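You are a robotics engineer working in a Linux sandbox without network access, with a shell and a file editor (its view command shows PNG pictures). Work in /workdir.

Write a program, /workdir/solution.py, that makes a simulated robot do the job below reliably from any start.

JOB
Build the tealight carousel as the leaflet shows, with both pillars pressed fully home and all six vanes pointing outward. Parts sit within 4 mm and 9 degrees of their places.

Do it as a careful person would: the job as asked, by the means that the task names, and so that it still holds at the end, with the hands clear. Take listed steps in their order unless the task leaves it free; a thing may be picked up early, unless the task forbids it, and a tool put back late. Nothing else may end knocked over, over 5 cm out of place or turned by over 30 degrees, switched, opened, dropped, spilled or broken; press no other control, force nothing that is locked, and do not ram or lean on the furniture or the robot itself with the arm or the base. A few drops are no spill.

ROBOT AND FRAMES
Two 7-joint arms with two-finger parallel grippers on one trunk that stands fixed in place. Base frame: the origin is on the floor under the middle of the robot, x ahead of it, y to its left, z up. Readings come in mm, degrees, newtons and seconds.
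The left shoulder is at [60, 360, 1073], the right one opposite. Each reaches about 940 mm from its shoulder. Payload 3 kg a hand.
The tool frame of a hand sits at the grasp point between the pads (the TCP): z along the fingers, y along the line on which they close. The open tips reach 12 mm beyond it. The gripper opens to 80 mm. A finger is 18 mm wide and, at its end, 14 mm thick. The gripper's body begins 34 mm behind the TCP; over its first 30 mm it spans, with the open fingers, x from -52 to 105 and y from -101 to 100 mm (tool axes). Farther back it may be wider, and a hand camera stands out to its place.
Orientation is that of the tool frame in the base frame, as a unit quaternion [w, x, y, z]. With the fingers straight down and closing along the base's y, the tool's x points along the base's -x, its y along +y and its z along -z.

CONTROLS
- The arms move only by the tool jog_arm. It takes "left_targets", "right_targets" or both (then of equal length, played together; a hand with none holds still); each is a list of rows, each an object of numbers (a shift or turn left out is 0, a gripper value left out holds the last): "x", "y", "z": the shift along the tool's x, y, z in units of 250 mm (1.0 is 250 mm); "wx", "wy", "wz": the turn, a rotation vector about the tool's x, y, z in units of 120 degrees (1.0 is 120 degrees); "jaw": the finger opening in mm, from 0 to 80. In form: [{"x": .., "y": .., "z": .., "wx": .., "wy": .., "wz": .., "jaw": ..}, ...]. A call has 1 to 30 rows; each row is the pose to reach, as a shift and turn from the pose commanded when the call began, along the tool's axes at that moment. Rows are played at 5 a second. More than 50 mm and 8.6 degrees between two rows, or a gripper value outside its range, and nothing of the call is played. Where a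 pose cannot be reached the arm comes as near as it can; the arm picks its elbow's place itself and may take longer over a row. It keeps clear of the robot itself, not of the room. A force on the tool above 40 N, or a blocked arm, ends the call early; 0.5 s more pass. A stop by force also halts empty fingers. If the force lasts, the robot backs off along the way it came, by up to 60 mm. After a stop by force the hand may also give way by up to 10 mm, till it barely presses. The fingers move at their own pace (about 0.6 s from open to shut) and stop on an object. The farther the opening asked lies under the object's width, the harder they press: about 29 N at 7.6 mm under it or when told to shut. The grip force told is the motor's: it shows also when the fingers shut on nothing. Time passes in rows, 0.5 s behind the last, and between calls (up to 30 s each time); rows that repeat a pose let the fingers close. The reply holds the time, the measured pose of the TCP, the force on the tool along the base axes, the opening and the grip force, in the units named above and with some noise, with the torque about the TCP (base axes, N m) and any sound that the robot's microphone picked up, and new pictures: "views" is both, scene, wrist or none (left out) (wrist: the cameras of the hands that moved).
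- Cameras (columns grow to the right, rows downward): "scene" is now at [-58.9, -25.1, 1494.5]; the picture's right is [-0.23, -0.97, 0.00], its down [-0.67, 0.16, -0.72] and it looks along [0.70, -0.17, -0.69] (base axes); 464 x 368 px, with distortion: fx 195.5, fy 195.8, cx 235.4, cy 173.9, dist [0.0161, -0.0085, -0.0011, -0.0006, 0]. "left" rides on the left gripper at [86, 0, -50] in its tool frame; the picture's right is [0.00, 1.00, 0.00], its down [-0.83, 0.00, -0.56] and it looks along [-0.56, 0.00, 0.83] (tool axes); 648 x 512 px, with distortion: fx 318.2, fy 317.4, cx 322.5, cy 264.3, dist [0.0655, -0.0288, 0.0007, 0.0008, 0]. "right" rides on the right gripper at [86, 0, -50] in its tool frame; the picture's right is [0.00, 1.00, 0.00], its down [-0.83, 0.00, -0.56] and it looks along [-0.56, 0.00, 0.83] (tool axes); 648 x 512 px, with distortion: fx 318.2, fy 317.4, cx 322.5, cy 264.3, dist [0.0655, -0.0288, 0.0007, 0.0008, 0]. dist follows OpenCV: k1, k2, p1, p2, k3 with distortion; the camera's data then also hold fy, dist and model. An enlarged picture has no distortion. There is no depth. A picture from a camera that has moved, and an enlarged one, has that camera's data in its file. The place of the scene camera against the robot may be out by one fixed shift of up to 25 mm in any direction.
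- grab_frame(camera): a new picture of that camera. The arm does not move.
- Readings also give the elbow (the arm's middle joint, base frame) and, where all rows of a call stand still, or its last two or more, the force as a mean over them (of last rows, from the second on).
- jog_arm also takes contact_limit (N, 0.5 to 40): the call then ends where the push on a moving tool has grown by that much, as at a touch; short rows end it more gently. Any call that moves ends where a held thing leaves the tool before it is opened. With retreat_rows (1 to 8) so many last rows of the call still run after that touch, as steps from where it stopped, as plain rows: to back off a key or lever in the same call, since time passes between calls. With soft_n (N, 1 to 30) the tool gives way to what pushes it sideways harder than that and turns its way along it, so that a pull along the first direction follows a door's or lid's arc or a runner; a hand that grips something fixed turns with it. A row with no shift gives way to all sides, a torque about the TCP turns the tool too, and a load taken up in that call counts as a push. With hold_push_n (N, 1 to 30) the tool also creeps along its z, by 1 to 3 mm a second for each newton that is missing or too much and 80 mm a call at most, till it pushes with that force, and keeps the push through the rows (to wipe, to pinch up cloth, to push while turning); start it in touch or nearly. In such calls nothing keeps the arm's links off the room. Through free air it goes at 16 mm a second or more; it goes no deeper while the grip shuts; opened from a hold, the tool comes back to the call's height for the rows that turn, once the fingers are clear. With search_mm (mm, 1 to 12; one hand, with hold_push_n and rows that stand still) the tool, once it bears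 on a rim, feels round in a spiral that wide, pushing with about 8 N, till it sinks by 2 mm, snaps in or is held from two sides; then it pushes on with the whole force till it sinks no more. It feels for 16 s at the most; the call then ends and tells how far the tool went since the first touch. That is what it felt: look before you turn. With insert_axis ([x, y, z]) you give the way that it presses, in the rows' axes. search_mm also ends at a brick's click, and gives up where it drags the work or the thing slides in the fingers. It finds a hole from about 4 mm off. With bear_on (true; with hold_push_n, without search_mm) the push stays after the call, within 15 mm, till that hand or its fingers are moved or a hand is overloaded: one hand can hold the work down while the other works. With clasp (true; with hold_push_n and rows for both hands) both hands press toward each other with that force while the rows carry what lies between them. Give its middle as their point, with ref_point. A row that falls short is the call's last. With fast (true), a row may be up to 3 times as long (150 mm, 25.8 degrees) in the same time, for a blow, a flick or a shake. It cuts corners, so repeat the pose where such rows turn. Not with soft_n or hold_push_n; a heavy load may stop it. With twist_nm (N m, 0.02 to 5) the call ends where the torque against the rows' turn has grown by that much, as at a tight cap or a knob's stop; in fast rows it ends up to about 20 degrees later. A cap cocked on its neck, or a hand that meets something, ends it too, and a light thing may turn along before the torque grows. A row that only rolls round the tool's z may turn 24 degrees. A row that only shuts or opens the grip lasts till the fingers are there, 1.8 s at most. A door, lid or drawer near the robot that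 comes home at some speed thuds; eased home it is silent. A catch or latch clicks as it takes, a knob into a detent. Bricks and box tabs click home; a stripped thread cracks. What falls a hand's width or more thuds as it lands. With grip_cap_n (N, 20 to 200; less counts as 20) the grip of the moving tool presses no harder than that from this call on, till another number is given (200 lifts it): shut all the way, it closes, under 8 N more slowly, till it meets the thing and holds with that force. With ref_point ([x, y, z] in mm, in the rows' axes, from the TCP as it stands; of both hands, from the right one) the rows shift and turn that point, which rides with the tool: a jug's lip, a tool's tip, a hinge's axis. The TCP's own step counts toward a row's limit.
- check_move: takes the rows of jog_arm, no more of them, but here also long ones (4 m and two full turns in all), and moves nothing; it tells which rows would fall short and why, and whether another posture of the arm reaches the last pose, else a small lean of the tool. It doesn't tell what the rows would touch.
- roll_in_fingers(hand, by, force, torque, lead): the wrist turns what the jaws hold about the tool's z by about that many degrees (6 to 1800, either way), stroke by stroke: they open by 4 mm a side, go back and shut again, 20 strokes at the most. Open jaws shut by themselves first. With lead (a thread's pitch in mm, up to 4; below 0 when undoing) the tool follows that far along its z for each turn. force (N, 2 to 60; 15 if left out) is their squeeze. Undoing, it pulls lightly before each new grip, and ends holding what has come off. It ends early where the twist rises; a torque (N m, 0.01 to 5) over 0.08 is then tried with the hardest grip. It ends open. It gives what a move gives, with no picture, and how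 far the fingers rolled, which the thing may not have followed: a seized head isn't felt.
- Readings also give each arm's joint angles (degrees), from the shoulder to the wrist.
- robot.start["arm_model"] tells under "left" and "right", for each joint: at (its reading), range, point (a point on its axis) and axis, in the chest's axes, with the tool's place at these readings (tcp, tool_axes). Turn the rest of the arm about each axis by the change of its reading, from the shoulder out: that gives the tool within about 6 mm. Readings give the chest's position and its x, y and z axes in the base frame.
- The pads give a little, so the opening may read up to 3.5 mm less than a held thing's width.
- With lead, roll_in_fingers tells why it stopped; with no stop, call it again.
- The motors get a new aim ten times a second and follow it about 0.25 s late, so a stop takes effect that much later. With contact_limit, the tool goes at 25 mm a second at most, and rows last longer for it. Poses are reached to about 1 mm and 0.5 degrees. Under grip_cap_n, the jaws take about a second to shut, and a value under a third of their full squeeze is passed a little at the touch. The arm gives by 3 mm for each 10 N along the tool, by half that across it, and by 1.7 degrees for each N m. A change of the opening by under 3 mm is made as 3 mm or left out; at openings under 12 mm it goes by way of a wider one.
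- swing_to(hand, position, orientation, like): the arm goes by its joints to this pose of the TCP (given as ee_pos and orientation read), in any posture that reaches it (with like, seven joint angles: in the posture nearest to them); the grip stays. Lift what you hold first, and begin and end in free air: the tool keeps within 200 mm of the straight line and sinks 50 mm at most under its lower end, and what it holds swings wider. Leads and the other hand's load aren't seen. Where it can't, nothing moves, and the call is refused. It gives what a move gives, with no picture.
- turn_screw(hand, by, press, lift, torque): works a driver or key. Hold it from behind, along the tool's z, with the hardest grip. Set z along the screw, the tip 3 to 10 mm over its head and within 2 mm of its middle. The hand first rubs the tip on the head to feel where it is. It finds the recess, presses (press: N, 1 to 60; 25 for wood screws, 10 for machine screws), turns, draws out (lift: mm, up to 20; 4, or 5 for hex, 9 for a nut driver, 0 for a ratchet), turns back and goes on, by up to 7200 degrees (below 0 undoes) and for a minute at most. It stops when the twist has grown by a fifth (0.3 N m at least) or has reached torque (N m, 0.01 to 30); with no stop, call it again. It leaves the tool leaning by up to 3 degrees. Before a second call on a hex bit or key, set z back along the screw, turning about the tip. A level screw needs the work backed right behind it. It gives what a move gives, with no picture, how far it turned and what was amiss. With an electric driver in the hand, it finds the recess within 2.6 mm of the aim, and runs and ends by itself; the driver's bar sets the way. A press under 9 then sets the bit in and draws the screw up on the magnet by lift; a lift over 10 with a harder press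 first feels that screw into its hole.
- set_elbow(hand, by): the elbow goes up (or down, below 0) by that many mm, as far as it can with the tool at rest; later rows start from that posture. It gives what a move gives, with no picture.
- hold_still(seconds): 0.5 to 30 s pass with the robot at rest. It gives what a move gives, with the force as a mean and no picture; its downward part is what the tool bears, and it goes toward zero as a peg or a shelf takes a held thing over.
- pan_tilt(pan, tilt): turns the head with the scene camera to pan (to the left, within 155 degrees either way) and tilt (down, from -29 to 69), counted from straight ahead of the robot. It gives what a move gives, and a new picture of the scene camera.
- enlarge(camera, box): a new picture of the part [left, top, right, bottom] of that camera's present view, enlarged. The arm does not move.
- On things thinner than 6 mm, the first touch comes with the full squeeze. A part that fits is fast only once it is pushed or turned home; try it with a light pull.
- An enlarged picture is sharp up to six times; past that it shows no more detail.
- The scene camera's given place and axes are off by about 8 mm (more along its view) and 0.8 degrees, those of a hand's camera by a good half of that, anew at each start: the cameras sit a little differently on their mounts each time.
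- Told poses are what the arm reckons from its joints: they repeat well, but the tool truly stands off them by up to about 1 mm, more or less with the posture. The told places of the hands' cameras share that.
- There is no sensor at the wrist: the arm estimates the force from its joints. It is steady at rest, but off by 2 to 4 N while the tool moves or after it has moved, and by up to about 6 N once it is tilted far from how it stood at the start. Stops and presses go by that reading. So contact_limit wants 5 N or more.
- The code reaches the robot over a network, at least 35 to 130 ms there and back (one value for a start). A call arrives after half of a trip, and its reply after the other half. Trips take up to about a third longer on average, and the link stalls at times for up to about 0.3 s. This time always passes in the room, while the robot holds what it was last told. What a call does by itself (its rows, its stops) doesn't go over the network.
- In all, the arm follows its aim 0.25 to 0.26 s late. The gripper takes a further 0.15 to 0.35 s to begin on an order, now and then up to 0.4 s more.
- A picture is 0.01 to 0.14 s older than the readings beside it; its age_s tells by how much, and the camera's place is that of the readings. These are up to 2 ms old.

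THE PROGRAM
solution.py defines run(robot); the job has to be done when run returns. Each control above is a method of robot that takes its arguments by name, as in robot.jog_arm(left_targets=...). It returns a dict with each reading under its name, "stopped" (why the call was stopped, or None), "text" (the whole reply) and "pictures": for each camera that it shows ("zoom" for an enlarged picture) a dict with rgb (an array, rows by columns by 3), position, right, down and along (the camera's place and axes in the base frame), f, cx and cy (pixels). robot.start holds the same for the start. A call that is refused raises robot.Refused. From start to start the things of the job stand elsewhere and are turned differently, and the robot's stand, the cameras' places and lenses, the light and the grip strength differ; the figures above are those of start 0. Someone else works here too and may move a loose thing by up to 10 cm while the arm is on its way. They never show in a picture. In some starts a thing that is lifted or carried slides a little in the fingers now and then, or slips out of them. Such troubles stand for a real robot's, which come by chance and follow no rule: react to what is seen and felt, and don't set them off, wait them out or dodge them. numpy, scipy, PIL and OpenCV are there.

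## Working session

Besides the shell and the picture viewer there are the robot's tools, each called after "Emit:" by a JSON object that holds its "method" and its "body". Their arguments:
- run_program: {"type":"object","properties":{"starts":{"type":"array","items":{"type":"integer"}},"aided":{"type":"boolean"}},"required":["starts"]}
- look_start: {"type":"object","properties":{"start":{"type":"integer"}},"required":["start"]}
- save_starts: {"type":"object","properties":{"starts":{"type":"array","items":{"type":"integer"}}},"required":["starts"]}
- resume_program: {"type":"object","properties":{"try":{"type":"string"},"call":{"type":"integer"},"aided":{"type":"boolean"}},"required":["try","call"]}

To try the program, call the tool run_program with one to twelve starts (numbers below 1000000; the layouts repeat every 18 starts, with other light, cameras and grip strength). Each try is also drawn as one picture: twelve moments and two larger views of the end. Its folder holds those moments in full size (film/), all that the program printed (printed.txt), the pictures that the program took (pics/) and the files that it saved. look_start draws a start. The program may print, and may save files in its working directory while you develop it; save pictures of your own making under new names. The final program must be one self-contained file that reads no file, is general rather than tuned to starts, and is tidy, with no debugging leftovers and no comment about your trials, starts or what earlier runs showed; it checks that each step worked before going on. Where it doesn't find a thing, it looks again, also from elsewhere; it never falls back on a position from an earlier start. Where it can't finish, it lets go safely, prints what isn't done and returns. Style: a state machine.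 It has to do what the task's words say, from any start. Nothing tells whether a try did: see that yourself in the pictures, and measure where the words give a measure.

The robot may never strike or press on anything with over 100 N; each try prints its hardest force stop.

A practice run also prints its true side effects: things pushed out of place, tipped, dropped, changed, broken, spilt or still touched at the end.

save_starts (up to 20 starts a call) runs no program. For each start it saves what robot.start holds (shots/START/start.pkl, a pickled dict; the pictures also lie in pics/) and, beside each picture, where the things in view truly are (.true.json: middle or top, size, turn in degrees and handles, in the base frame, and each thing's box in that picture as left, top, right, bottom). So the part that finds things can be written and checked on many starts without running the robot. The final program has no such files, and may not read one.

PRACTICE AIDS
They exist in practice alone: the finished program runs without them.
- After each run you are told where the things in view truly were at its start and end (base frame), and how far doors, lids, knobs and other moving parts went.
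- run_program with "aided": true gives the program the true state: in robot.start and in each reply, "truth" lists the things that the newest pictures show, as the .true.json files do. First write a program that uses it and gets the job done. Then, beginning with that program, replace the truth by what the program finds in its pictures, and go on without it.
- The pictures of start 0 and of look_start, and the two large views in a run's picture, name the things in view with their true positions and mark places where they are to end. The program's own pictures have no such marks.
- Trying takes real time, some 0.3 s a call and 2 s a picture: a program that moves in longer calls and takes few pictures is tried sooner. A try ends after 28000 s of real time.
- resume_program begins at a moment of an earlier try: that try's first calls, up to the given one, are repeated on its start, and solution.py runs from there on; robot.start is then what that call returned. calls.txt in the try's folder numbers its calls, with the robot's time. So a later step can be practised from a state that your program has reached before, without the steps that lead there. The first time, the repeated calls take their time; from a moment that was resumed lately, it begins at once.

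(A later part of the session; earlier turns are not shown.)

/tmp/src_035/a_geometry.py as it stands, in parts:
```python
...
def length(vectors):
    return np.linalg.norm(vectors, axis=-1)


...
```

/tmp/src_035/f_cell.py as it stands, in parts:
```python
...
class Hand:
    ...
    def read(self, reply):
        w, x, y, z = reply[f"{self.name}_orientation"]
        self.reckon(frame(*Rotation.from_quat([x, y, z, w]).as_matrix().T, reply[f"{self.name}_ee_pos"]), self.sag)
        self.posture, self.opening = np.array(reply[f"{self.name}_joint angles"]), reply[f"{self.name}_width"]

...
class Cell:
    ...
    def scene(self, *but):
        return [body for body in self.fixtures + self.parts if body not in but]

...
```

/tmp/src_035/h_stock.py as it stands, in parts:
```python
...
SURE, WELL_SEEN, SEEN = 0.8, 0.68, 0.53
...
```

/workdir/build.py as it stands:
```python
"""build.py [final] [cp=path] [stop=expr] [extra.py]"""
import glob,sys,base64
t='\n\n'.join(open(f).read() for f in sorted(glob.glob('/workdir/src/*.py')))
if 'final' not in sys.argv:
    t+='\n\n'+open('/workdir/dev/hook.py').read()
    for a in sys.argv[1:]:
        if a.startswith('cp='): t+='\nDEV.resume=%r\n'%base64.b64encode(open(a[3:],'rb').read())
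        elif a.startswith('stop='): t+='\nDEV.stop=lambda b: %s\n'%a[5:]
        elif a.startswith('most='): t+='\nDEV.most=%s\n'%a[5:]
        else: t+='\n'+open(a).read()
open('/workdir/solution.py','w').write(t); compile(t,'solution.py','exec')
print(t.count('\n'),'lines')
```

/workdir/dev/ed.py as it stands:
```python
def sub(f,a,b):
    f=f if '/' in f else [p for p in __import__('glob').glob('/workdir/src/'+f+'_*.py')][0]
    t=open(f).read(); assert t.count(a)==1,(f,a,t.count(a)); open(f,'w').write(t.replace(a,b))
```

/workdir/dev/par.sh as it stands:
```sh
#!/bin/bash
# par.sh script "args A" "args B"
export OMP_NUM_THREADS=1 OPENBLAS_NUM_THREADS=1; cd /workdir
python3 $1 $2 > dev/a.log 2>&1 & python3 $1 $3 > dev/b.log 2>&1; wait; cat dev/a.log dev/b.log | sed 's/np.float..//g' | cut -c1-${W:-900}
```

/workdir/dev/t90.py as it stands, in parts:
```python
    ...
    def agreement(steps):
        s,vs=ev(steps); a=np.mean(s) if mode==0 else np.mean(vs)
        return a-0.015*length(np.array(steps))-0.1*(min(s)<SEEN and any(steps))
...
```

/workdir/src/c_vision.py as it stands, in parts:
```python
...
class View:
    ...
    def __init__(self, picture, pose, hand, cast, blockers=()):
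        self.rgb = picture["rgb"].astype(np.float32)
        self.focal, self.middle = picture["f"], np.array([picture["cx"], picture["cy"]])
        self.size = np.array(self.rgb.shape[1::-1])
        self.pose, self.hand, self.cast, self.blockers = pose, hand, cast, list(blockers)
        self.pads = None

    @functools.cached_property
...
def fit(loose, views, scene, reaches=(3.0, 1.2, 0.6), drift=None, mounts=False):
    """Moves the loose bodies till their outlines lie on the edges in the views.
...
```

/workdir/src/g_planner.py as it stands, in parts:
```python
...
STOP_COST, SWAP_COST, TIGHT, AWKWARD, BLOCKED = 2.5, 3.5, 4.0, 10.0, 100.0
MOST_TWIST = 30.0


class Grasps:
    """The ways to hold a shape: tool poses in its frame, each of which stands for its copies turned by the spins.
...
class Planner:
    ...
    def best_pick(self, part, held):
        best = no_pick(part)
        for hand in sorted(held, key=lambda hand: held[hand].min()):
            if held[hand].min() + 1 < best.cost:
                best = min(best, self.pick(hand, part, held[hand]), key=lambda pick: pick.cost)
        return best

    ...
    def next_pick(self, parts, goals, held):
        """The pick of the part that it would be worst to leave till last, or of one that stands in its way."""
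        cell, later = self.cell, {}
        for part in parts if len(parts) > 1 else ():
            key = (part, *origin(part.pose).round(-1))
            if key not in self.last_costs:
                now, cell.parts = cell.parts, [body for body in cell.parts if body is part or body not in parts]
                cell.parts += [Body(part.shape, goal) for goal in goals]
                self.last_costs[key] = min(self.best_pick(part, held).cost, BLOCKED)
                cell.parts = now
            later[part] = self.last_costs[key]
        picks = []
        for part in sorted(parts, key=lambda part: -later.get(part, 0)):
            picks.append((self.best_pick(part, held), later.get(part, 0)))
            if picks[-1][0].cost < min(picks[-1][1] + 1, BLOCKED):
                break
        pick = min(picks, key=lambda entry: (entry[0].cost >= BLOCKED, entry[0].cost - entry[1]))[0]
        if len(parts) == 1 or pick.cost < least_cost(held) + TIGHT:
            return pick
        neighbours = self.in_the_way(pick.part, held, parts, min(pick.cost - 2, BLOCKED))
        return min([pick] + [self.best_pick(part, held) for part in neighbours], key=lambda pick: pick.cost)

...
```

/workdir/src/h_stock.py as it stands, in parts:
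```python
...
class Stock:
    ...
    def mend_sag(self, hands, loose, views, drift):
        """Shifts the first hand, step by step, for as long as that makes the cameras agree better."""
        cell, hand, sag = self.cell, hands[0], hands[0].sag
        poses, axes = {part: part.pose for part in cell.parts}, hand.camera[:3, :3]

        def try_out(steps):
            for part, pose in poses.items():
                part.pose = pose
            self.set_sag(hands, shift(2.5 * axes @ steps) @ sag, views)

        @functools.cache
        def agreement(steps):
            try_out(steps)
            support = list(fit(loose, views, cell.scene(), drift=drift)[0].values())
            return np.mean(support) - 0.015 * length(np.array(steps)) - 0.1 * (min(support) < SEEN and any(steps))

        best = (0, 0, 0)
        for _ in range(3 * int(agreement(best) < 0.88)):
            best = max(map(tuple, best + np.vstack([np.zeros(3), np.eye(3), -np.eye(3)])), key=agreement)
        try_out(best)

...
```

```bash
cd /workdir && python3 - <<'E'
exec(open('/workdir/dev/ed.py').read())
sub('c','''        self.pads = None
''','''        self.pads = self.fitted = self.support = None
''')
sub('h','''            support = list(fit(loose, views, cell.scene(), drift=drift)[0].values())
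            return np.mean(support) - 0.015 * length(np.array(steps)) - 0.1 * (min(support) < SEEN and any(steps))
''','''            lost = min(fit(loose, views, cell.scene(), drift=drift)[0].values()) < SEEN and any(steps)
            return np.mean([view.support for view in views]) - 0.015 * length(np.array(steps)) - 0.1 * lost
''')
sub('h','agreement(best) < 0.88','agreement(best) < 0.86')
sub('g','''        pick = min(picks, key=lambda entry: (entry[0].cost >= BLOCKED, entry[0].cost - entry[1]))[0]
''','''        pick = min(picks, key=lambda entry: (entry[0].cost >= BLOCKED, entry[0].cost - entry[1]))[0]
        for _ in range(SECOND_SEARCHES):
            if pick.cost >= BLOCKED:
                pick = self.best_pick(pick.part, held)
''')
sub('g','''MOST_TWIST = 30.0
''','''MOST_TWIST = 30.0
# The search for a grasp goes by chance, and may miss a narrow one.
SECOND_SEARCHES = 6
''')
E
cat dev/dry.py | head -60; W=700 dev/par.sh dev/dry.py "0" "6"
```

```text
# the real Builder on stored layouts, with a kinematic stand-in for the robot and perfect sight
import glob,pickle,sys,time,os
for _f in sorted(glob.glob('/workdir/src/*.py')): exec(compile(open(_f).read(),_f,'exec'))
if 'PRE' in os.environ: exec(open(os.environ['PRE']).read())
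SH={S.name:S for S in list(KIT)+[RACKS]}; OUT=[]; G={}
MOV=['pad','fing','root']*2+['palm','nub','link7','pilot','cam','stalk','upper','elbow','fore','fore2','wr','wr2']+['load']*9
def desc(tool): return '(%d,%d,%d|%d°)'%(*origin(tool),angle(tool[:3,2],-Z))
class R:
    Refused=KeyError
    def __init__(s,st): s.start=st
def setp(h,q,tool=None):
    h.posture=q; h.reckon(h.arm.forward(q) if tool is None else tool,HERE)
def swing(c,h,stops):
    for q in stops: setp(h,q[-1]); G['legs']+=1
def jog(c,h,tools,**k):
    q=h.posture; qs=[]
    if 'hold_push_n' in k: tools=shift(-1.5*Z)@tools
    for t in tools:
        q2,ok=h.arm.solve(t[None],q[None],4); q=q2[0]; qs.append(q)
        if length(origin(h.arm.forward(q))-origin(t))>3: OUT.append('!%s:short%.0f %s %s'%(G['state'],length(origin(h.arm.forward(q))-origin(t)),desc(t),q.round())); break
    b=G['b']; p=b.plan; skip=[getattr(p,'part',None),G.get('last')]; o=c.other(h)
    bodies=c.at_rest(*skip); names=[x.shape.name for x in bodies for l in x.shape.lumps]; S=h.solids(np.array(qs),h.opening)
    ot=joined([x.solids for x in bodies]+[o.solids(o.posture,o.opening)]); names+=['other']*30
    g=clearances(S,ot)
    if g.min()<0.5:
        i,j=np.unravel_index(g.argmin(),g.shape); m=clearances(Solids(ot.poses[None,j:j+1],ot.halves[j:j+1],ot.roundings[j:j+1]),Solids(S.poses[i],S.halves,S.roundings))[0].argmin()
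        OUT.append('!%s:%s-%s%.1f'%(G['state'],MOV[m],names[j],g.min()))
    setp(h,q,tools[-1])
def set_jaws(c,h,w):
    h.opening=w or G['w']
_np=Planner.next_pick
def np_(*a): p=_np(*a); G['vs']=p.cost; return p
Planner.next_pick=np_
_close=Builder.close_on
def close_on(b,h,part,a,w): G['w']=w; _close(b,h,part,a,w); G['w']=0
Builder.close_on=close_on
def survey(st):
    c=st.cell
    if not c.fixtures:
        lay=pickle.load(open(f"dev/lay{G['s']}.pkl",'rb')); a=origin(lay[0][1]).copy(); a[0]=795; a[2]=740
        c.fixtures=[Body(S,shift(a)) for S in (RACKS,BENCH,SURROUNDINGS)]; c.top=740; c.parts=[Body(SH[n],p) for n,p in lay[1:]]; st.assign([])
    for name,place,yaw,lean in FIRST_LOOKS[1:]:
        h=getattr(c,name); q=c.clear_posture(h,shift(place)@DOWNWARD)
        if q is not None: c.try_travel(h,q)
Cell.follow=swing; Cell.jog=jog; Cell.set_jaws=set_jaws; Stock.survey=survey; Stock.register=lambda st,h,*p:0; Stock.measure=lambda st,loose,*a,**k:{b:1.0 for b in loose}
def wrap(name):
    f=getattr(Builder,name)
    def g(b):
        G['state']=name; p=b.plan; t=time.time()
        if name=='approach':
            OUT.append('\n  '*int(p.cost>4)+'|%s:%s%.1f'%(p.part.shape.name[:2],p.hand.name[0].upper(),p.cost)+(desc(p.part.pose@p.approach)+'pt%d w%d r%d t%d'%(angle(p.part.pose[:3,2],Z),p.width,*rotvec(inverse(p.grip)@p.approach)[::2]) if p.cost>2.5 else '')); G['last']=p.part
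        if name in('put_down','hand_over') or name=='insert' and p.cost>2.5: OUT.append('%s%.1f'%(name[:4],p.cost))
        if name=='drag': OUT.append('(vs %.1f)'%G['vs']); OUT.append('\n  |DRAG %s %s%.1f %s pull %s'%(p.touch.part.shape.name,p.touch.hand.name[0],p.cost,desc(p.touch.part.pose@p.touch.approach),p.pull.round())); G['last']=p.touch.part
        if name=='spin': OUT.append('spin'); G['last']=b.spin_needed()[0].part
        if name=='press': G['last']=b.seat.part
        if name=='recover' and b.mishaps>2: return None
        if name=='square_up': OUT.append('SQ'); tl=p.part.pose@p.approach; yaw=rotvec(tl@inverse(p.grip)@inverse(p.part.pose))[2]; c=shift(origin(tl))
        try: r=f(b)
        except Mishap: raise
        except Exception:
0 195s legs227 |te:L3.3(746,40,759|0°)pt0 w38 r0 t0 put_6.1 
  |tr:L5.7(851,60,779|28°)pt0 w21 r9 t0 put_6.7 |tr:R1.5 spin |hu:R0.2 [single_out 59s] 
  |va:R20.2(887,-517,755|20°)pt78 w12 r5 t48 SQ [single_out 52s] 
  |va:R12.3(887,-519,754|20°)pt78 w12 r-4 t18 hand9.7 hand5.3 !insert:pad-hub-0.1 [single_out 43s] 
  |va:R11.1(697,-556,755|21°)pt83 w12 r-11 t10 hand9.0 hand4.8 
  |va:R9.3(632,-224,755|3°)pt82 w12 r6 t0 hand9.2 hand5.1 |va:R1.3 spin <The carousel is built.>
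6 42s legs228 |tr:R2.5(746,69,781|19°)pt0 w21 r9 t0 spin 
  |tr:L15.1(903,100,782|40°)pt0 w21 r36 t0 put_6.6 
  |va:R10.2(802,-589,756|7°)pt84 w12 r-7 t-13 hand9.7 hand5.4 !insert:pad-hub-0.1 
  |va:R9.3(616,-351,756|2°)pt82 w12 r5 t0 hand9.2 hand5.1 !insert:pad-hub-0.1 |va:R3.4(877,-426,779|12°)pt3 w6 r8 t0 
  |va:R9.4(680,-485,756|1°)pt82 w12 r-7 t-1 hand9.7 hand5.3 |va:R0.9 spin <The carousel is built.>
```

```bash
cd /workdir && rm -rf /tmp/src_036 && cp -r src /tmp/src_036 && python3 build.py most=1 'stop=sum(s.part is not None for s in b.seats)>=3'
```

```text
2770 lines
```

Emit:
{"method": "run_program", "body": {"starts": [54]}}

```text
start 54: the program ran to its end; ended at 211 s after 130 calls; force stops 0; side effects: none; picture: runs/036_start54/film.png
truly, at the start (base frame, mm): carousel base middle [802.0, -254.0, 755.0], turned -94.0 degrees; scented tealight middle [701.0, 109.0, 748.0], turned 33.0 degrees; scented tealight middle [748.0, 41.0, 748.0], turned 115.0 degrees; scented tealight middle [675.0, -93.0, 748.0], turned 69.0 degrees; scented tealight middle [593.0, -102.0, 748.0], turned 77.0 degrees; finial middle [647.0, -278.0, 753.0], turned 134.0 degrees; fir tree middle [688.0, 31.0, 772.0], turned -124.0 degrees; finial middle [659.0, -461.0, 753.0], turned 107.0 degrees; fir tree middle [854.0, 58.0, 772.0], turned 159.0 degrees; turntable middle [873.0, -136.0, 833.0], turned -87.0 degrees; cross beam middle [600.0, -245.0, 745.0], turned -90.0 degrees; rotor hub middle [615.0, 106.0, 760.0], turned -40.0 degrees; vane middle [648.0, -203.0, 750.0], turned 65.0 degrees; vane middle [724.0, -570.0, 750.0], turned -18.0 degrees; vane middle [724.0, -453.0, 764.0], turned -90.0 degrees; vane middle [776.0, -453.0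, 764.0], turned -90.0 degrees
truly, at the end (base frame, mm): carousel base middle [802.0, -254.0, 755.0], turned -94.0 degrees; scented tealight middle [744.0, -210.0, 772.0], turned 3.0 degrees; scented tealight middle [606.0, -15.0, 748.0], turned -133.0 degrees; scented tealight middle [675.0, -93.0, 748.0], turned 69.0 degrees; scented tealight middle [866.0, -218.0, 772.0], turned -87.0 degrees; finial middle [647.0, -278.0, 753.0], turned 134.0 degrees; fir tree middle [688.0, 31.0, 772.0], turned -124.0 degrees; fir tree middle [854.0, 58.0, 772.0], turned 159.0 degrees; turntable middle [873.0, -136.0, 833.0], turned -87.0 degrees; cross beam middle [600.0, -245.0, 745.0], turned -90.0 degrees; rotor hub middle [615.0, 106.0, 760.0], turned -40.0 degrees; vane middle [648.0, -203.0, 750.0], turned 65.0 degrees; vane middle [724.0, -570.0, 750.0], turned -18.0 degrees; vane middle [724.0, -453.0, 764.0], turned -90.0 degrees; vane middle [776.0, -453.0, 764.0], turned -90.0 degrees; vane middle [828.0, -453.0, 764.0], turned -90.0 degrees
130 end; real 155 s, cpu 58 s, mishaps 0
```

```bash
cd /workdir && python3 build.py most=8 && rm -rf runs/030_start*
```

```text
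2768 lines
```

Emit:
{"method": "run_program", "body": {"starts": [66,67,68,69,70,71,72,74,73,75,78,79]}}

```text
start 66: the program ran to its end; ended at 1093 s after 695 calls; force stops 0; side effects: tc vane is still touched; picture: runs/037_start66/film.png
truly, at the start (base frame, mm): carousel base middle [823.0, -162.0, 755.0], turned -90.0 degrees; scented tealight middle [625.0, -18.0, 748.0], turned -69.0 degrees; scented tealight middle [769.0, -23.0, 748.0], turned -171.0 degrees; scented tealight middle [580.0, 137.0, 748.0], turned -23.0 degrees; scented tealight middle [668.0, -125.0, 748.0], turned -79.0 degrees; finial middle [617.0, -525.0, 753.0], turned 46.0 degrees; fir tree middle [609.0, 41.0, 772.0], turned -90.0 degrees; finial middle [729.0, -297.0, 753.0], turned 176.0 degrees; fir tree middle [777.0, 67.0, 772.0], turned -14.0 degrees; turntable middle [930.0, 140.0, 833.0], turned -100.0 degrees; cross beam middle [589.0, -196.0, 745.0], turned -85.0 degrees; rotor hub middle [662.0, 108.0, 760.0], turned 92.0 degrees; vane middle [620.0, -403.0, 764.0], turned -90.0 degrees; vane middle [672.0, -403.0, 764.0], turned -90.0 degrees; vane middle [724.0, -403.0, 764.0], turned -90.0 degrees; vane middle [571.0, -281.0, 750.0], turned 74.0 degrees
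truly, at the end (base frame, mm): carousel base middle [823.0, -162.0, 755.0], turned -90.0 degrees; scented tealight middle [763.0, -201.0, 772.0], turned -68.0 degrees; scented tealight middle [762.0, -122.0, 772.0], turned -167.0 degrees; scented tealight middle [884.0, -123.0, 772.0], turned -91.0 degrees; scented tealight middle [884.0, -203.0, 772.0], turned 34.0 degrees; fir tree middle [794.0, -162.0, 802.0], turned -51.0 degrees; finial middle [729.0, -297.0, 753.0], turned 176.0 degrees; fir tree middle [853.0, -163.0, 802.0], turned -149.0 degrees; turntable middle [823.0, -162.0, 849.0], turned 89.0 degrees; cross beam middle [589.0, -196.0, 745.0], turned -85.0 degrees; rotor hub middle [662.0, 108.0, 760.0], turned 92.0 degrees; vane middle [620.0, -403.0, 764.0], turned -90.0 degrees; vane middle [672.0, -403.0, 764.0], turned -90.0 degrees; vane middle [724.0, -403.0, 764.0], turned -90.0 degrees; vane middle [760.0, -149.0, 1047.0], turned 94.0 degrees; vane middle [798.0, -456.0, 750.0], turned 71.0 degrees
417 While in state 'route': there is no way on for the vane.
451 While in state 'route': there is no way on for the vane.
487 While in state 'route': there is no way on for the vane.
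523 While in state 'route': there is no way on for the vane.
558 While in state 'route': there is no way on for the vane.
593 While in state 'route': there is no way on for the vane.
627 While in state 'route': there is no way on for the vane.
660 While in state 'route': there is no way on for the vane.
695 While in state 'route': there is no way on for the vane.
695 end; real 1400 s, cpu 186 s, mishaps 9

start 67: the program ran to its end; ended at 1394 s after 901 calls; force stops 0; side effects: none; picture: runs/037_start67/film.png
truly, at the start (base frame, mm): carousel base middle [818.0, -218.0, 755.0], turned -96.0 degrees; scented tealight middle [598.0, -107.0, 748.0], turned -83.0 degrees; scented tealight middle [794.0, 80.0, 748.0], turned 162.0 degrees; scented tealight middle [670.0, -90.0, 748.0], turned -172.0 degrees; scented tealight middle [657.0, -204.0, 748.0], turned -73.0 degrees; finial middle [683.0, -542.0, 753.0], turned -70.0 degrees; fir tree middle [851.0, -62.0, 772.0], turned 42.0 degrees; finial middle [649.0, -146.0, 753.0], turned -48.0 degrees; fir tree middle [675.0, 43.0, 772.0], turned 128.0 degrees; turntable middle [898.0, 42.0, 845.0], turned 147.0 degrees; cross beam middle [604.0, -240.0, 745.0], turned -88.0 degrees; rotor hub middle [587.0, -17.0, 760.0], turned 72.0 degrees; vane middle [629.0, -326.0, 750.0], turned -171.0 degrees; vane middle [672.0, -454.0, 764.0], turned -90.0 degrees; vane middle [724.0, -454.0, 764.0], turned -90.0 degrees; vane middle [776.0, -454.0, 764.0], turned -90.0 degrees
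truly, at the end (base frame, mm): carousel base middle [818.0, -218.0, 755.0], turned -96.0 degrees; scented tealight middle [762.0, -173.0, 772.0], turned -99.0 degrees; scented tealight middle [875.0, -265.0, 772.0], turned 115.0 degrees; scented tealight middle [754.0, -252.0, 772.0], turned -153.0 degrees; scented tealight middle [883.0, -185.0, 772.0], turned 41.0 degrees; finial middle [826.0, -146.0, 915.0], turned -30.0 degrees; fir tree middle [848.0, -221.0, 802.0], turned 178.0 degrees; finial middle [812.0, -290.0, 915.0], turned -45.0 degrees; fir tree middle [789.0, -215.0, 802.0], turned 122.0 degrees; turntable middle [819.0, -218.0, 849.0], turned -96.0 degrees; cross beam middle [819.0, -218.0, 897.0], turned -96.0 degrees; rotor hub middle [819.0, -218.0, 958.0], turned 25.0 degrees; vane middle [826.0, -153.0, 954.0], turned 85.0 degrees; vane middle [760.0, -246.0, 954.0], turned -155.0 degrees; vane middle [813.0, -283.0, 954.0], turned -95.0 degrees; vane middle [873.0, -256.0, 954.0], turned -35.0 degrees
901 The carousel is built.
901 end; real 1747 s, cpu 244 s, mishaps 0

start 68: the program ran to its end; ended at 1457 s after 870 calls; force stops 0; side effects: none; picture: runs/037_start68/film.png
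truly, at the start (base frame, mm): carousel base middle [803.0, -246.0, 755.0], turned -91.0 degrees; scented tealight middle [615.0, -95.0, 748.0], turned -92.0 degrees; scented tealight middle [761.0, 59.0, 748.0], turned -125.0 degrees; scented tealight middle [595.0, 120.0, 748.0], turned -81.0 degrees; scented tealight middle [707.0, -88.0, 748.0], turned -120.0 degrees; finial middle [780.0, -114.0, 753.0], turned 4.0 degrees; fir tree middle [689.0, 41.0, 772.0], turned 147.0 degrees; finial middle [568.0, -404.0, 753.0], turned -131.0 degrees; fir tree middle [686.0, 105.0, 772.0], turned 63.0 degrees; turntable middle [865.0, -25.0, 848.0], turned -90.0 degrees; cross beam middle [628.0, -239.0, 745.0], turned -78.0 degrees; rotor hub middle [618.0, 15.0, 760.0], turned -95.0 degrees; vane middle [620.0, -454.0, 764.0], turned -90.0 degrees; vane middle [672.0, -454.0, 764.0], turned -90.0 degrees; vane middle [724.0, -454.0, 764.0], turned -90.0 degrees; vane middle [819.0, -526.0, 750.0], turned -101.0 degrees
truly, at the end (base frame, mm): carousel base middle [803.0, -246.0, 755.0], turned -91.0 degrees; scented tealight middle [865.0, -207.0, 772.0], turned 171.0 degrees; scented tealight middle [864.0, -287.0, 772.0], turned -112.0 degrees; scented tealight middle [743.0, -205.0, 772.0], turned -74.0 degrees; scented tealight middle [741.0, -284.0, 772.0], turned -139.0 degrees; finial middle [805.0, -173.0, 915.0], turned 16.0 degrees; fir tree middle [774.0, -246.0, 802.0], turned 128.0 degrees; finial middle [802.0, -317.0, 915.0], turned -70.0 degrees; fir tree middle [833.0, -245.0, 802.0], turned 149.0 degrees; turntable middle [803.0, -245.0, 849.0], turned 90.0 degrees; cross beam middle [804.0, -245.0, 897.0], turned -91.0 degrees; rotor hub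 middle [804.0, -245.0, 958.0], turned -152.0 degrees; vane middle [802.0, -310.0, 954.0], turned -92.0 degrees; vane middle [746.0, -276.0, 955.0], turned -152.0 degrees; vane middle [749.0, -211.0, 954.0], turned 148.0 degrees; vane middle [859.0, -280.0, 954.0], turned -32.0 degrees
870 The carousel is built.
870 end; real 1833 s, cpu 276 s, mishaps 0

start 69: the program ran to its end; ended at 2008 s after 1232 calls; force stops 0; side effects: none; picture: runs/037_start69/film.png
truly, at the start (base frame, mm): carousel base middle [808.0, -218.0, 755.0], turned -88.0 degrees; scented tealight middle [619.0, 85.0, 748.0], turned -29.0 degrees; scented tealight middle [779.0, -33.0, 748.0], turned 10.0 degrees; scented tealight middle [867.0, -24.0, 748.0], turned 40.0 degrees; scented tealight middle [654.0, -184.0, 748.0], turned -96.0 degrees; finial middle [771.0, 86.0, 753.0], turned 121.0 degrees; fir tree middle [679.0, -37.0, 772.0], turned 111.0 degrees; finial middle [664.0, -315.0, 753.0], turned 73.0 degrees; fir tree middle [741.0, 139.0, 772.0], turned 12.0 degrees; turntable middle [879.0, 115.0, 845.0], turned -70.0 degrees; cross beam middle [603.0, -166.0, 745.0], turned -88.0 degrees; rotor hub middle [609.0, -3.0, 760.0], turned -160.0 degrees; vane middle [608.0, -482.0, 750.0], turned 67.0 degrees; vane middle [658.0, -441.0, 750.0], turned -105.0 degrees; vane middle [561.0, -156.0, 750.0], turned 63.0 degrees; vane middle [577.0, -266.0, 750.0], turned 59.0 degrees
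truly, at the end (base frame, mm): carousel base middle [808.0, -218.0, 755.0], turned -88.0 degrees; scented tealight middle [746.0, -181.0, 772.0], turned -64.0 degrees; scented tealight middle [749.0, -261.0, 772.0], turned -30.0 degrees; scented tealight middle [871.0, -255.0, 772.0], turned -73.0 degrees; scented tealight middle [867.0, -176.0, 772.0], turned 59.0 degrees; finial middle [811.0, -290.0, 915.0], turned -178.0 degrees; fir tree middle [778.0, -220.0, 802.0], turned 17.0 degrees; finial middle [805.0, -146.0, 915.0], turned 44.0 degrees; fir tree middle [838.0, -216.0, 802.0], turned 173.0 degrees; turntable middle [808.0, -218.0, 849.0], turned 94.0 degrees; cross beam middle [808.0, -218.0, 897.0], turned 92.0 degrees; rotor hub middle [808.0, -218.0, 958.0], turned 152.0 degrees; vane middle [863.0, -183.0, 954.0], turned 32.0 degrees; vane middle [810.0, -283.0, 954.0], turned -88.0 degrees; vane middle [753.0, -253.0, 954.0], turned -148.0 degrees; vane middle [866.0, -248.0, 954.0], turned -28.0 degrees
505 While in state 'press': the place for the pillar is not where it was.
1232 The carousel is built.
1232 end; real 2147 s, cpu 314 s, mishaps 1

start 70: the program ran to its end; ended at 2038 s after 1195 calls; force stops 0; side effects: none; picture: runs/037_start70/film.png
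truly, at the start (base frame, mm): carousel base middle [806.0, -274.0, 755.0], turned -89.0 degrees; scented tealight middle [591.0, -89.0, 748.0], turned 21.0 degrees; scented tealight middle [775.0, -116.0, 748.0], turned -105.0 degrees; scented tealight middle [718.0, 80.0, 748.0], turned -65.0 degrees; scented tealight middle [689.0, -124.0, 748.0], turned -167.0 degrees; finial middle [630.0, -8.0, 753.0], turned 128.0 degrees; fir tree middle [568.0, 6.0, 772.0], turned -14.0 degrees; finial middle [674.0, -474.0, 753.0], turned 87.0 degrees; fir tree middle [811.0, 72.0, 772.0], turned 109.0 degrees; turntable middle [865.0, -25.0, 848.0], turned -90.0 degrees; cross beam middle [588.0, -254.0, 745.0], turned -84.0 degrees; rotor hub middle [603.0, 75.0, 760.0], turned 87.0 degrees; vane middle [674.0, -220.0, 750.0], turned 69.0 degrees; vane middle [565.0, -324.0, 750.0], turned 86.0 degrees; vane middle [611.0, -492.0, 750.0], turned 100.0 degrees; vane middle [776.0, -454.0, 764.0], turned -90.0 degrees
truly, at the end (base frame, mm): carousel base middle [806.0, -274.0, 755.0], turned -89.0 degrees; scented tealight middle [746.0, -315.0, 772.0], turned -11.0 degrees; scented tealight middle [867.0, -234.0, 772.0], turned -142.0 degrees; scented tealight middle [745.0, -236.0, 772.0], turned -41.0 degrees; scented tealight middle [868.0, -314.0, 772.0], turned 119.0 degrees; finial middle [808.0, -346.0, 915.0], turned -179.0 degrees; fir tree middle [777.0, -277.0, 802.0], turned 61.0 degrees; finial middle [805.0, -202.0, 915.0], turned 151.0 degrees; fir tree middle [836.0, -272.0, 802.0], turned 160.0 degrees; turntable middle [806.0, -274.0, 849.0], turned 95.0 degrees; cross beam middle [806.0, -274.0, 897.0], turned -89.0 degrees; rotor hub middle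 [806.0, -274.0, 958.0], turned 31.0 degrees; vane middle [805.0, -209.0, 954.0], turned 91.0 degrees; vane middle [749.0, -242.0, 954.0], turned 151.0 degrees; vane middle [750.0, -308.0, 954.0], turned -149.0 degrees; vane middle [862.0, -240.0, 954.0], turned 31.0 degrees
732 While in state 'grasp': the right hand was held up: stopped in row 13 (right hand): the force on the tool changed by as much as was asked; the commanded pose now lies on the row's line, as far along as the tool got.
1195 The carousel is built.
1195 end; real 2461 s, cpu 499 s, mishaps 1

start 71: the program ran to its end; ended at 1300 s after 825 calls; force stops 0; side effects: none; picture: runs/037_start71/film.png
truly, at the start (base frame, mm): carousel base middle [800.0, -245.0, 755.0], turned -90.0 degrees; scented tealight middle [577.0, -72.0, 748.0], turned -80.0 degrees; scented tealight middle [819.0, -106.0, 748.0], turned -96.0 degrees; scented tealight middle [642.0, -243.0, 748.0], turned 169.0 degrees; scented tealight middle [688.0, -109.0, 748.0], turned 175.0 degrees; finial middle [605.0, -9.0, 753.0], turned 164.0 degrees; finial middle [721.0, -573.0, 753.0], turned -169.0 degrees; fir tree middle [688.0, 75.0, 772.0], turned 37.0 degrees; turntable middle [790.0, 60.0, 845.0], turned -49.0 degrees; cross beam middle [584.0, -208.0, 745.0], turned -95.0 degrees; rotor hub middle [585.0, 93.0, 760.0], turned 57.0 degrees; vane middle [582.0, -362.0, 750.0], turned 82.0 degrees; vane middle [672.0, -453.0, 764.0], turned -90.0 degrees; vane middle [724.0, -453.0, 764.0], turned -90.0 degrees; vane middle [712.0, -369.0, 750.0], turned 163.0 degrees; vane middle [828.0, -453.0, 764.0], turned -90.0 degrees
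truly, at the end (base frame, mm): carousel base middle [800.0, -245.0, 755.0], turned -90.0 degrees; scented tealight middle [861.0, -205.0, 772.0], turned 144.0 degrees; scented tealight middle [739.0, -206.0, 772.0], turned -93.0 degrees; scented tealight middle [739.0, -285.0, 772.0], turned 136.0 degrees; scented tealight middle [861.0, -285.0, 772.0], turned 121.0 degrees; finial middle [801.0, -317.0, 915.0], turned -172.0 degrees; fir tree middle [830.0, -244.0, 802.0], turned -44.0 degrees; finial middle [801.0, -173.0, 915.0], turned -6.0 degrees; fir tree middle [770.0, -245.0, 802.0], turned 6.0 degrees; turntable middle [800.0, -245.0, 849.0], turned 91.0 degrees; cross beam middle [801.0, -244.0, 897.0], turned -90.0 degrees; rotor hub middle [801.0, -245.0, 958.0], turned 30.0 degrees; vane middle [857.0, -212.0, 953.0], turned 30.0 degrees; vane middle [744.0, -277.0, 955.0], turned -150.0 degrees; vane middle [801.0, -310.0, 954.0], turned -90.0 degrees; vane middle [801.0, -179.0, 954.0], turned 90.0 degrees
825 The carousel is built.
825 end; real 1845 s, cpu 299 s, mishaps 0

start 72: the program ran to its end; ended at 1550 s after 941 calls; force stops 0; side effects: none; picture: runs/037_start72/film.png
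truly, at the start (base frame, mm): carousel base middle [802.0, -254.0, 755.0], turned -94.0 degrees; scented tealight middle [701.0, 109.0, 748.0], turned 33.0 degrees; scented tealight middle [748.0, 41.0, 748.0], turned 115.0 degrees; scented tealight middle [675.0, -94.0, 748.0], turned 69.0 degrees; scented tealight middle [593.0, -102.0, 748.0], turned 77.0 degrees; finial middle [647.0, -279.0, 753.0], turned 134.0 degrees; fir tree middle [688.0, 31.0, 772.0], turned -124.0 degrees; finial middle [659.0, -461.0, 753.0], turned 107.0 degrees; fir tree middle [854.0, 57.0, 772.0], turned 159.0 degrees; turntable middle [873.0, -137.0, 833.0], turned -87.0 degrees; cross beam middle [600.0, -245.0, 745.0], turned -90.0 degrees; rotor hub middle [615.0, 105.0, 760.0], turned -40.0 degrees; vane middle [648.0, -203.0, 750.0], turned 65.0 degrees; vane middle [724.0, -570.0, 750.0], turned -18.0 degrees; vane middle [724.0, -454.0, 764.0], turned -90.0 degrees; vane middle [776.0, -454.0, 764.0], turned -90.0 degrees
truly, at the end (base frame, mm): carousel base middle [802.0, -254.0, 755.0], turned -94.0 degrees; scented tealight middle [744.0, -209.0, 772.0], turned 8.0 degrees; scented tealight middle [865.0, -218.0, 772.0], turned -164.0 degrees; scented tealight middle [860.0, -299.0, 772.0], turned -9.0 degrees; scented tealight middle [739.0, -290.0, 772.0], turned 61.0 degrees; finial middle [807.0, -182.0, 915.0], turned 114.0 degrees; fir tree middle [772.0, -251.0, 802.0], turned -149.0 degrees; finial middle [797.0, -326.0, 915.0], turned 107.0 degrees; fir tree middle [832.0, -257.0, 802.0], turned -5.0 degrees; turntable middle [802.0, -254.0, 849.0], turned 84.0 degrees; cross beam middle [802.0, -254.0, 897.0], turned 86.0 degrees; rotor hub middle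 [802.0, -254.0, 958.0], turned -96.0 degrees; vane middle [809.0, -189.0, 954.0], turned 84.0 degrees; vane middle [862.0, -227.0, 954.0], turned 24.0 degrees; vane middle [743.0, -281.0, 954.0], turned -156.0 degrees; vane middle [855.0, -292.0, 954.0], turned -36.0 degrees
941 The carousel is built.
941 end; real 2000 s, cpu 334 s, mishaps 0

start 74: the program ran to its end; ended at 1609 s after 982 calls; force stops 0; side effects: none; picture: runs/037_start74/film.png
truly, at the start (base frame, mm): carousel base middle [818.0, -261.0, 755.0], turned 83.0 degrees; scented tealight middle [648.0, -100.0, 748.0], turned 48.0 degrees; scented tealight middle [705.0, 44.0, 748.0], turned -167.0 degrees; scented tealight middle [637.0, 114.0, 748.0], turned -112.0 degrees; scented tealight middle [573.0, -88.0, 748.0], turned 51.0 degrees; finial middle [658.0, -348.0, 753.0], turned 1.0 degrees; fir tree middle [775.0, -93.0, 772.0], turned -16.0 degrees; finial middle [563.0, -227.0, 753.0], turned -26.0 degrees; fir tree middle [841.0, 38.0, 772.0], turned -147.0 degrees; turntable middle [863.0, -131.0, 833.0], turned -169.0 degrees; cross beam middle [616.0, -236.0, 745.0], turned -99.0 degrees; rotor hub middle [621.0, 7.0, 760.0], turned -87.0 degrees; vane middle [581.0, -344.0, 750.0], turned 62.0 degrees; vane middle [672.0, -453.0, 764.0], turned -90.0 degrees; vane middle [724.0, -453.0, 764.0], turned -90.0 degrees; vane middle [776.0, -453.0, 764.0], turned -90.0 degrees
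truly, at the end (base frame, mm): carousel base middle [818.0, -261.0, 755.0], turned 83.0 degrees; scented tealight middle [873.0, -308.0, 772.0], turned -57.0 degrees; scented tealight middle [763.0, -214.0, 772.0], turned -62.0 degrees; scented tealight middle [753.0, -292.0, 772.0], turned -154.0 degrees; scented tealight middle [883.0, -230.0, 772.0], turned -41.0 degrees; finial middle [809.0, -332.0, 915.0], turned 44.0 degrees; fir tree middle [848.0, -263.0, 802.0], turned 36.0 degrees; finial middle [827.0, -189.0, 915.0], turned -19.0 degrees; fir tree middle [789.0, -259.0, 802.0], turned 167.0 degrees; turntable middle [818.0, -261.0, 849.0], turned 85.0 degrees; cross beam middle [818.0, -261.0, 897.0], turned -97.0 degrees; rotor hub middle [818.0, -261.0, 958.0], turned -97.0 degrees; vane middle [870.0, -301.0, 954.0], turned -37.0 degrees; vane middle [809.0, -326.0, 954.0], turned -97.0 degrees; vane middle [758.0, -287.0, 954.0], turned -157.0 degrees; vane middle [766.0, -222.0, 954.0], turned 143.0 degrees
545 While in state 'approach': the hub is not where it was.
982 The carousel is built.
982 end; real 1831 s, cpu 255 s, mishaps 1

start 73: the program ran to its end; ended at 1428 s after 896 calls; force stops 0; side effects: none; picture: runs/037_start73/film.png
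truly, at the start (base frame, mm): carousel base middle [816.0, -241.0, 755.0], turned -92.0 degrees; scented tealight middle [605.0, -87.0, 748.0], turned -11.0 degrees; scented tealight middle [594.0, 126.0, 748.0], turned 168.0 degrees; scented tealight middle [895.0, -98.0, 748.0], turned -179.0 degrees; scented tealight middle [656.0, -326.0, 748.0], turned -99.0 degrees; finial middle [676.0, -194.0, 753.0], turned 128.0 degrees; fir tree middle [715.0, -101.0, 772.0], turned -178.0 degrees; finial middle [728.0, -371.0, 753.0], turned -12.0 degrees; fir tree middle [787.0, 105.0, 772.0], turned 104.0 degrees; turntable middle [851.0, 61.0, 833.0], turned 45.0 degrees; cross beam middle [590.0, -228.0, 745.0], turned -96.0 degrees; rotor hub middle [678.0, 43.0, 760.0], turned 94.0 degrees; vane middle [572.0, -453.0, 746.0], turned -104.0 degrees; vane middle [672.0, -453.0, 764.0], turned -90.0 degrees; vane middle [724.0, -453.0, 764.0], turned -90.0 degrees; vane middle [776.0, -453.0, 764.0], turned -90.0 degrees
truly, at the end (base frame, mm): carousel base middle [816.0, -241.0, 755.0], turned -92.0 degrees; scented tealight middle [876.0, -284.0, 772.0], turned -66.0 degrees; scented tealight middle [879.0, -204.0, 772.0], turned 109.0 degrees; scented tealight middle [757.0, -200.0, 772.0], turned -158.0 degrees; scented tealight middle [754.0, -278.0, 772.0], turned -98.0 degrees; finial middle [818.0, -170.0, 915.0], turned 170.0 degrees; fir tree middle [845.0, -240.0, 802.0], turned -172.0 degrees; finial middle [813.0, -313.0, 915.0], turned -7.0 degrees; fir tree middle [786.0, -243.0, 802.0], turned 171.0 degrees; turntable middle [816.0, -242.0, 849.0], turned -88.0 degrees; cross beam middle [815.0, -242.0, 897.0], turned -92.0 degrees; rotor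 hub middle [816.0, -242.0, 958.0], turned 90.0 degrees; vane middle [759.0, -274.0, 954.0], turned -150.0 degrees; vane middle [816.0, -307.0, 954.0], turned -90.0 degrees; vane middle [872.0, -275.0, 954.0], turned -30.0 degrees; vane middle [873.0, -210.0, 954.0], turned 30.0 degrees
896 The carousel is built.
896 end; real 1780 s, cpu 277 s, mishaps 0

start 75: the program ran to its end; ended at 1479 s after 937 calls; force stops 0; side effects: none; picture: runs/037_start75/film.png
truly, at the start (base frame, mm): carousel base middle [818.0, -257.0, 755.0], turned -86.0 degrees; scented tealight middle [598.0, -118.0, 748.0], turned -86.0 degrees; scented tealight middle [720.0, -113.0, 748.0], turned 5.0 degrees; scented tealight middle [864.0, -107.0, 748.0], turned -105.0 degrees; scented tealight middle [674.0, -202.0, 748.0], turned -94.0 degrees; finial middle [620.0, -377.0, 753.0], turned -106.0 degrees; fir tree middle [740.0, 95.0, 772.0], turned 40.0 degrees; finial middle [683.0, -258.0, 753.0], turned 0.0 degrees; fir tree middle [667.0, 81.0, 772.0], turned -179.0 degrees; turntable middle [843.0, 65.0, 833.0], turned 92.0 degrees; cross beam middle [603.0, -247.0, 745.0], turned -96.0 degrees; rotor hub middle [617.0, -20.0, 760.0], turned -118.0 degrees; vane middle [621.0, -560.0, 750.0], turned -79.0 degrees; vane middle [727.0, -563.0, 750.0], turned -20.0 degrees; vane middle [724.0, -453.0, 764.0], turned -90.0 degrees; vane middle [776.0, -453.0, 764.0], turned -90.0 degrees
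truly, at the end (base frame, mm): carousel base middle [818.0, -257.0, 755.0], turned -86.0 degrees; scented tealight middle [876.0, -213.0, 772.0], turned 144.0 degrees; scented tealight middle [882.0, -293.0, 772.0], turned -53.0 degrees; scented tealight middle [755.0, -221.0, 772.0], turned -59.0 degrees; scented tealight middle [760.0, -300.0, 772.0], turned -109.0 degrees; finial middle [813.0, -185.0, 915.0], turned -100.0 degrees; fir tree middle [848.0, -253.0, 802.0], turned -136.0 degrees; finial middle [822.0, -329.0, 915.0], turned 61.0 degrees; fir tree middle [788.0, -261.0, 802.0], turned 169.0 degrees; turntable middle [818.0, -257.0, 849.0], turned -83.0 degrees; cross beam middle [817.0, -257.0, 897.0], turned -86.0 degrees; rotor hub middle [818.0, -257.0, 958.0], turned -145.0 degrees; vane middle [871.0, -220.0, 954.0], turned 35.0 degrees; vane middle [812.0, -192.0, 954.0], turned 95.0 degrees; vane middle [764.0, -294.0, 954.0], turned -145.0 degrees; vane middle [823.0, -322.0, 954.0], turned -85.0 degrees
937 The carousel is built.
937 end; real 1855 s, cpu 310 s, mishaps 0

start 78: the program ran to its end; ended at 1568 s after 980 calls; force stops 0; side effects: none; picture: runs/037_start78/film.png
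truly, at the start (base frame, mm): carousel base middle [811.0, -263.0, 755.0], turned -91.0 degrees; scented tealight middle [668.0, -266.0, 748.0], turned -57.0 degrees; scented tealight middle [599.0, 112.0, 748.0], turned 157.0 degrees; scented tealight middle [646.0, -78.0, 748.0], turned -17.0 degrees; scented tealight middle [650.0, -195.0, 748.0], turned -76.0 degrees; finial middle [737.0, -104.0, 753.0], turned -166.0 degrees; fir tree middle [909.0, 101.0, 772.0], turned 63.0 degrees; finial middle [562.0, -49.0, 753.0], turned 53.0 degrees; fir tree middle [748.0, 69.0, 772.0], turned 39.0 degrees; turntable middle [859.0, -107.0, 833.0], turned 131.0 degrees; cross beam middle [595.0, -241.0, 745.0], turned -88.0 degrees; rotor hub middle [611.0, 34.0, 760.0], turned -174.0 degrees; vane middle [620.0, -453.0, 764.0], turned -90.0 degrees; vane middle [671.0, -509.0, 750.0], turned -103.0 degrees; vane middle [724.0, -453.0, 764.0], turned -90.0 degrees; vane middle [636.0, -367.0, 750.0], turned -30.0 degrees
truly, at the end (base frame, mm): carousel base middle [811.0, -263.0, 755.0], turned -91.0 degrees; scented tealight middle [749.0, -301.0, 772.0], turned -63.0 degrees; scented tealight middle [751.0, -222.0, 772.0], turned 122.0 degrees; scented tealight middle [872.0, -304.0, 772.0], turned -104.0 degrees; scented tealight middle [872.0, -224.0, 772.0], turned 178.0 degrees; finial middle [813.0, -191.0, 915.0], turned -146.0 degrees; fir tree middle [782.0, -263.0, 802.0], turned 171.0 degrees; finial middle [811.0, -335.0, 915.0], turned 68.0 degrees; fir tree middle [841.0, -263.0, 802.0], turned -154.0 degrees; turntable middle [812.0, -263.0, 849.0], turned 90.0 degrees; cross beam middle [812.0, -263.0, 897.0], turned -91.0 degrees; rotor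 hub middle [812.0, -262.0, 958.0], turned 149.0 degrees; vane middle [755.0, -293.0, 955.0], turned -152.0 degrees; vane middle [811.0, -327.0, 954.0], turned -91.0 degrees; vane middle [756.0, -228.0, 954.0], turned 149.0 degrees; vane middle [868.0, -296.0, 954.0], turned -31.0 degrees
417 While in state 'insert': the right hand has lost its load.
980 The carousel is built.
980 end; real 1796 s, cpu 242 s, mishaps 1

start 79: the program ran to its end; ended at 1545 s after 958 calls; force stops 0; side effects: none; picture: runs/037_start79/film.png
truly, at the start (base frame, mm): carousel base middle [814.0, -245.0, 755.0], turned -90.0 degrees; scented tealight middle [761.0, -99.0, 748.0], turned -173.0 degrees; scented tealight middle [645.0, -286.0, 748.0], turned 131.0 degrees; scented tealight middle [818.0, 60.0, 748.0], turned -51.0 degrees; scented tealight middle [669.0, -102.0, 748.0], turned -79.0 degrees; finial middle [637.0, -607.0, 753.0], turned 48.0 degrees; fir tree middle [627.0, 123.0, 772.0], turned -30.0 degrees; finial middle [631.0, -362.0, 753.0], turned 157.0 degrees; fir tree middle [716.0, 50.0, 772.0], turned 122.0 degrees; turntable middle [865.0, -25.0, 848.0], turned -90.0 degrees; cross beam middle [580.0, -223.0, 745.0], turned -87.0 degrees; rotor hub middle [609.0, -12.0, 760.0], turned -111.0 degrees; vane middle [620.0, -453.0, 764.0], turned -90.0 degrees; vane middle [672.0, -453.0, 764.0], turned -90.0 degrees; vane middle [724.0, -453.0, 764.0], turned -90.0 degrees; vane middle [774.0, -522.0, 750.0], turned -109.0 degrees
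truly, at the end (base frame, mm): carousel base middle [814.0, -245.0, 755.0], turned -90.0 degrees; scented tealight middle [753.0, -204.0, 772.0], turned 150.0 degrees; scented tealight middle [875.0, -205.0, 772.0], turned -99.0 degrees; scented tealight middle [752.0, -284.0, 772.0], turned 13.0 degrees; scented tealight middle [874.0, -285.0, 772.0], turned -164.0 degrees; finial middle [814.0, -173.0, 915.0], turned -150.0 degrees; fir tree middle [784.0, -243.0, 802.0], turned -33.0 degrees; finial middle [813.0, -317.0, 915.0], turned -173.0 degrees; fir tree middle [843.0, -247.0, 802.0], turned -53.0 degrees; turntable middle [813.0, -245.0, 849.0], turned 86.0 degrees; cross beam middle [813.0, -245.0, 897.0], turned -90.0 degrees; rotor hub middle [813.0, -245.0, 958.0], turned -150.0 degrees; vane middle [757.0, -278.0, 954.0], turned -150.0 degrees; vane middle [813.0, -310.0, 954.0], turned -90.0 degrees; vane middle [870.0, -277.0, 954.0], turned -30.0 degrees; vane middle [870.0, -212.0, 954.0], turned 30.0 degrees
958 The carousel is built.
958 end; real 1925 s, cpu 299 s, mishaps 0
```

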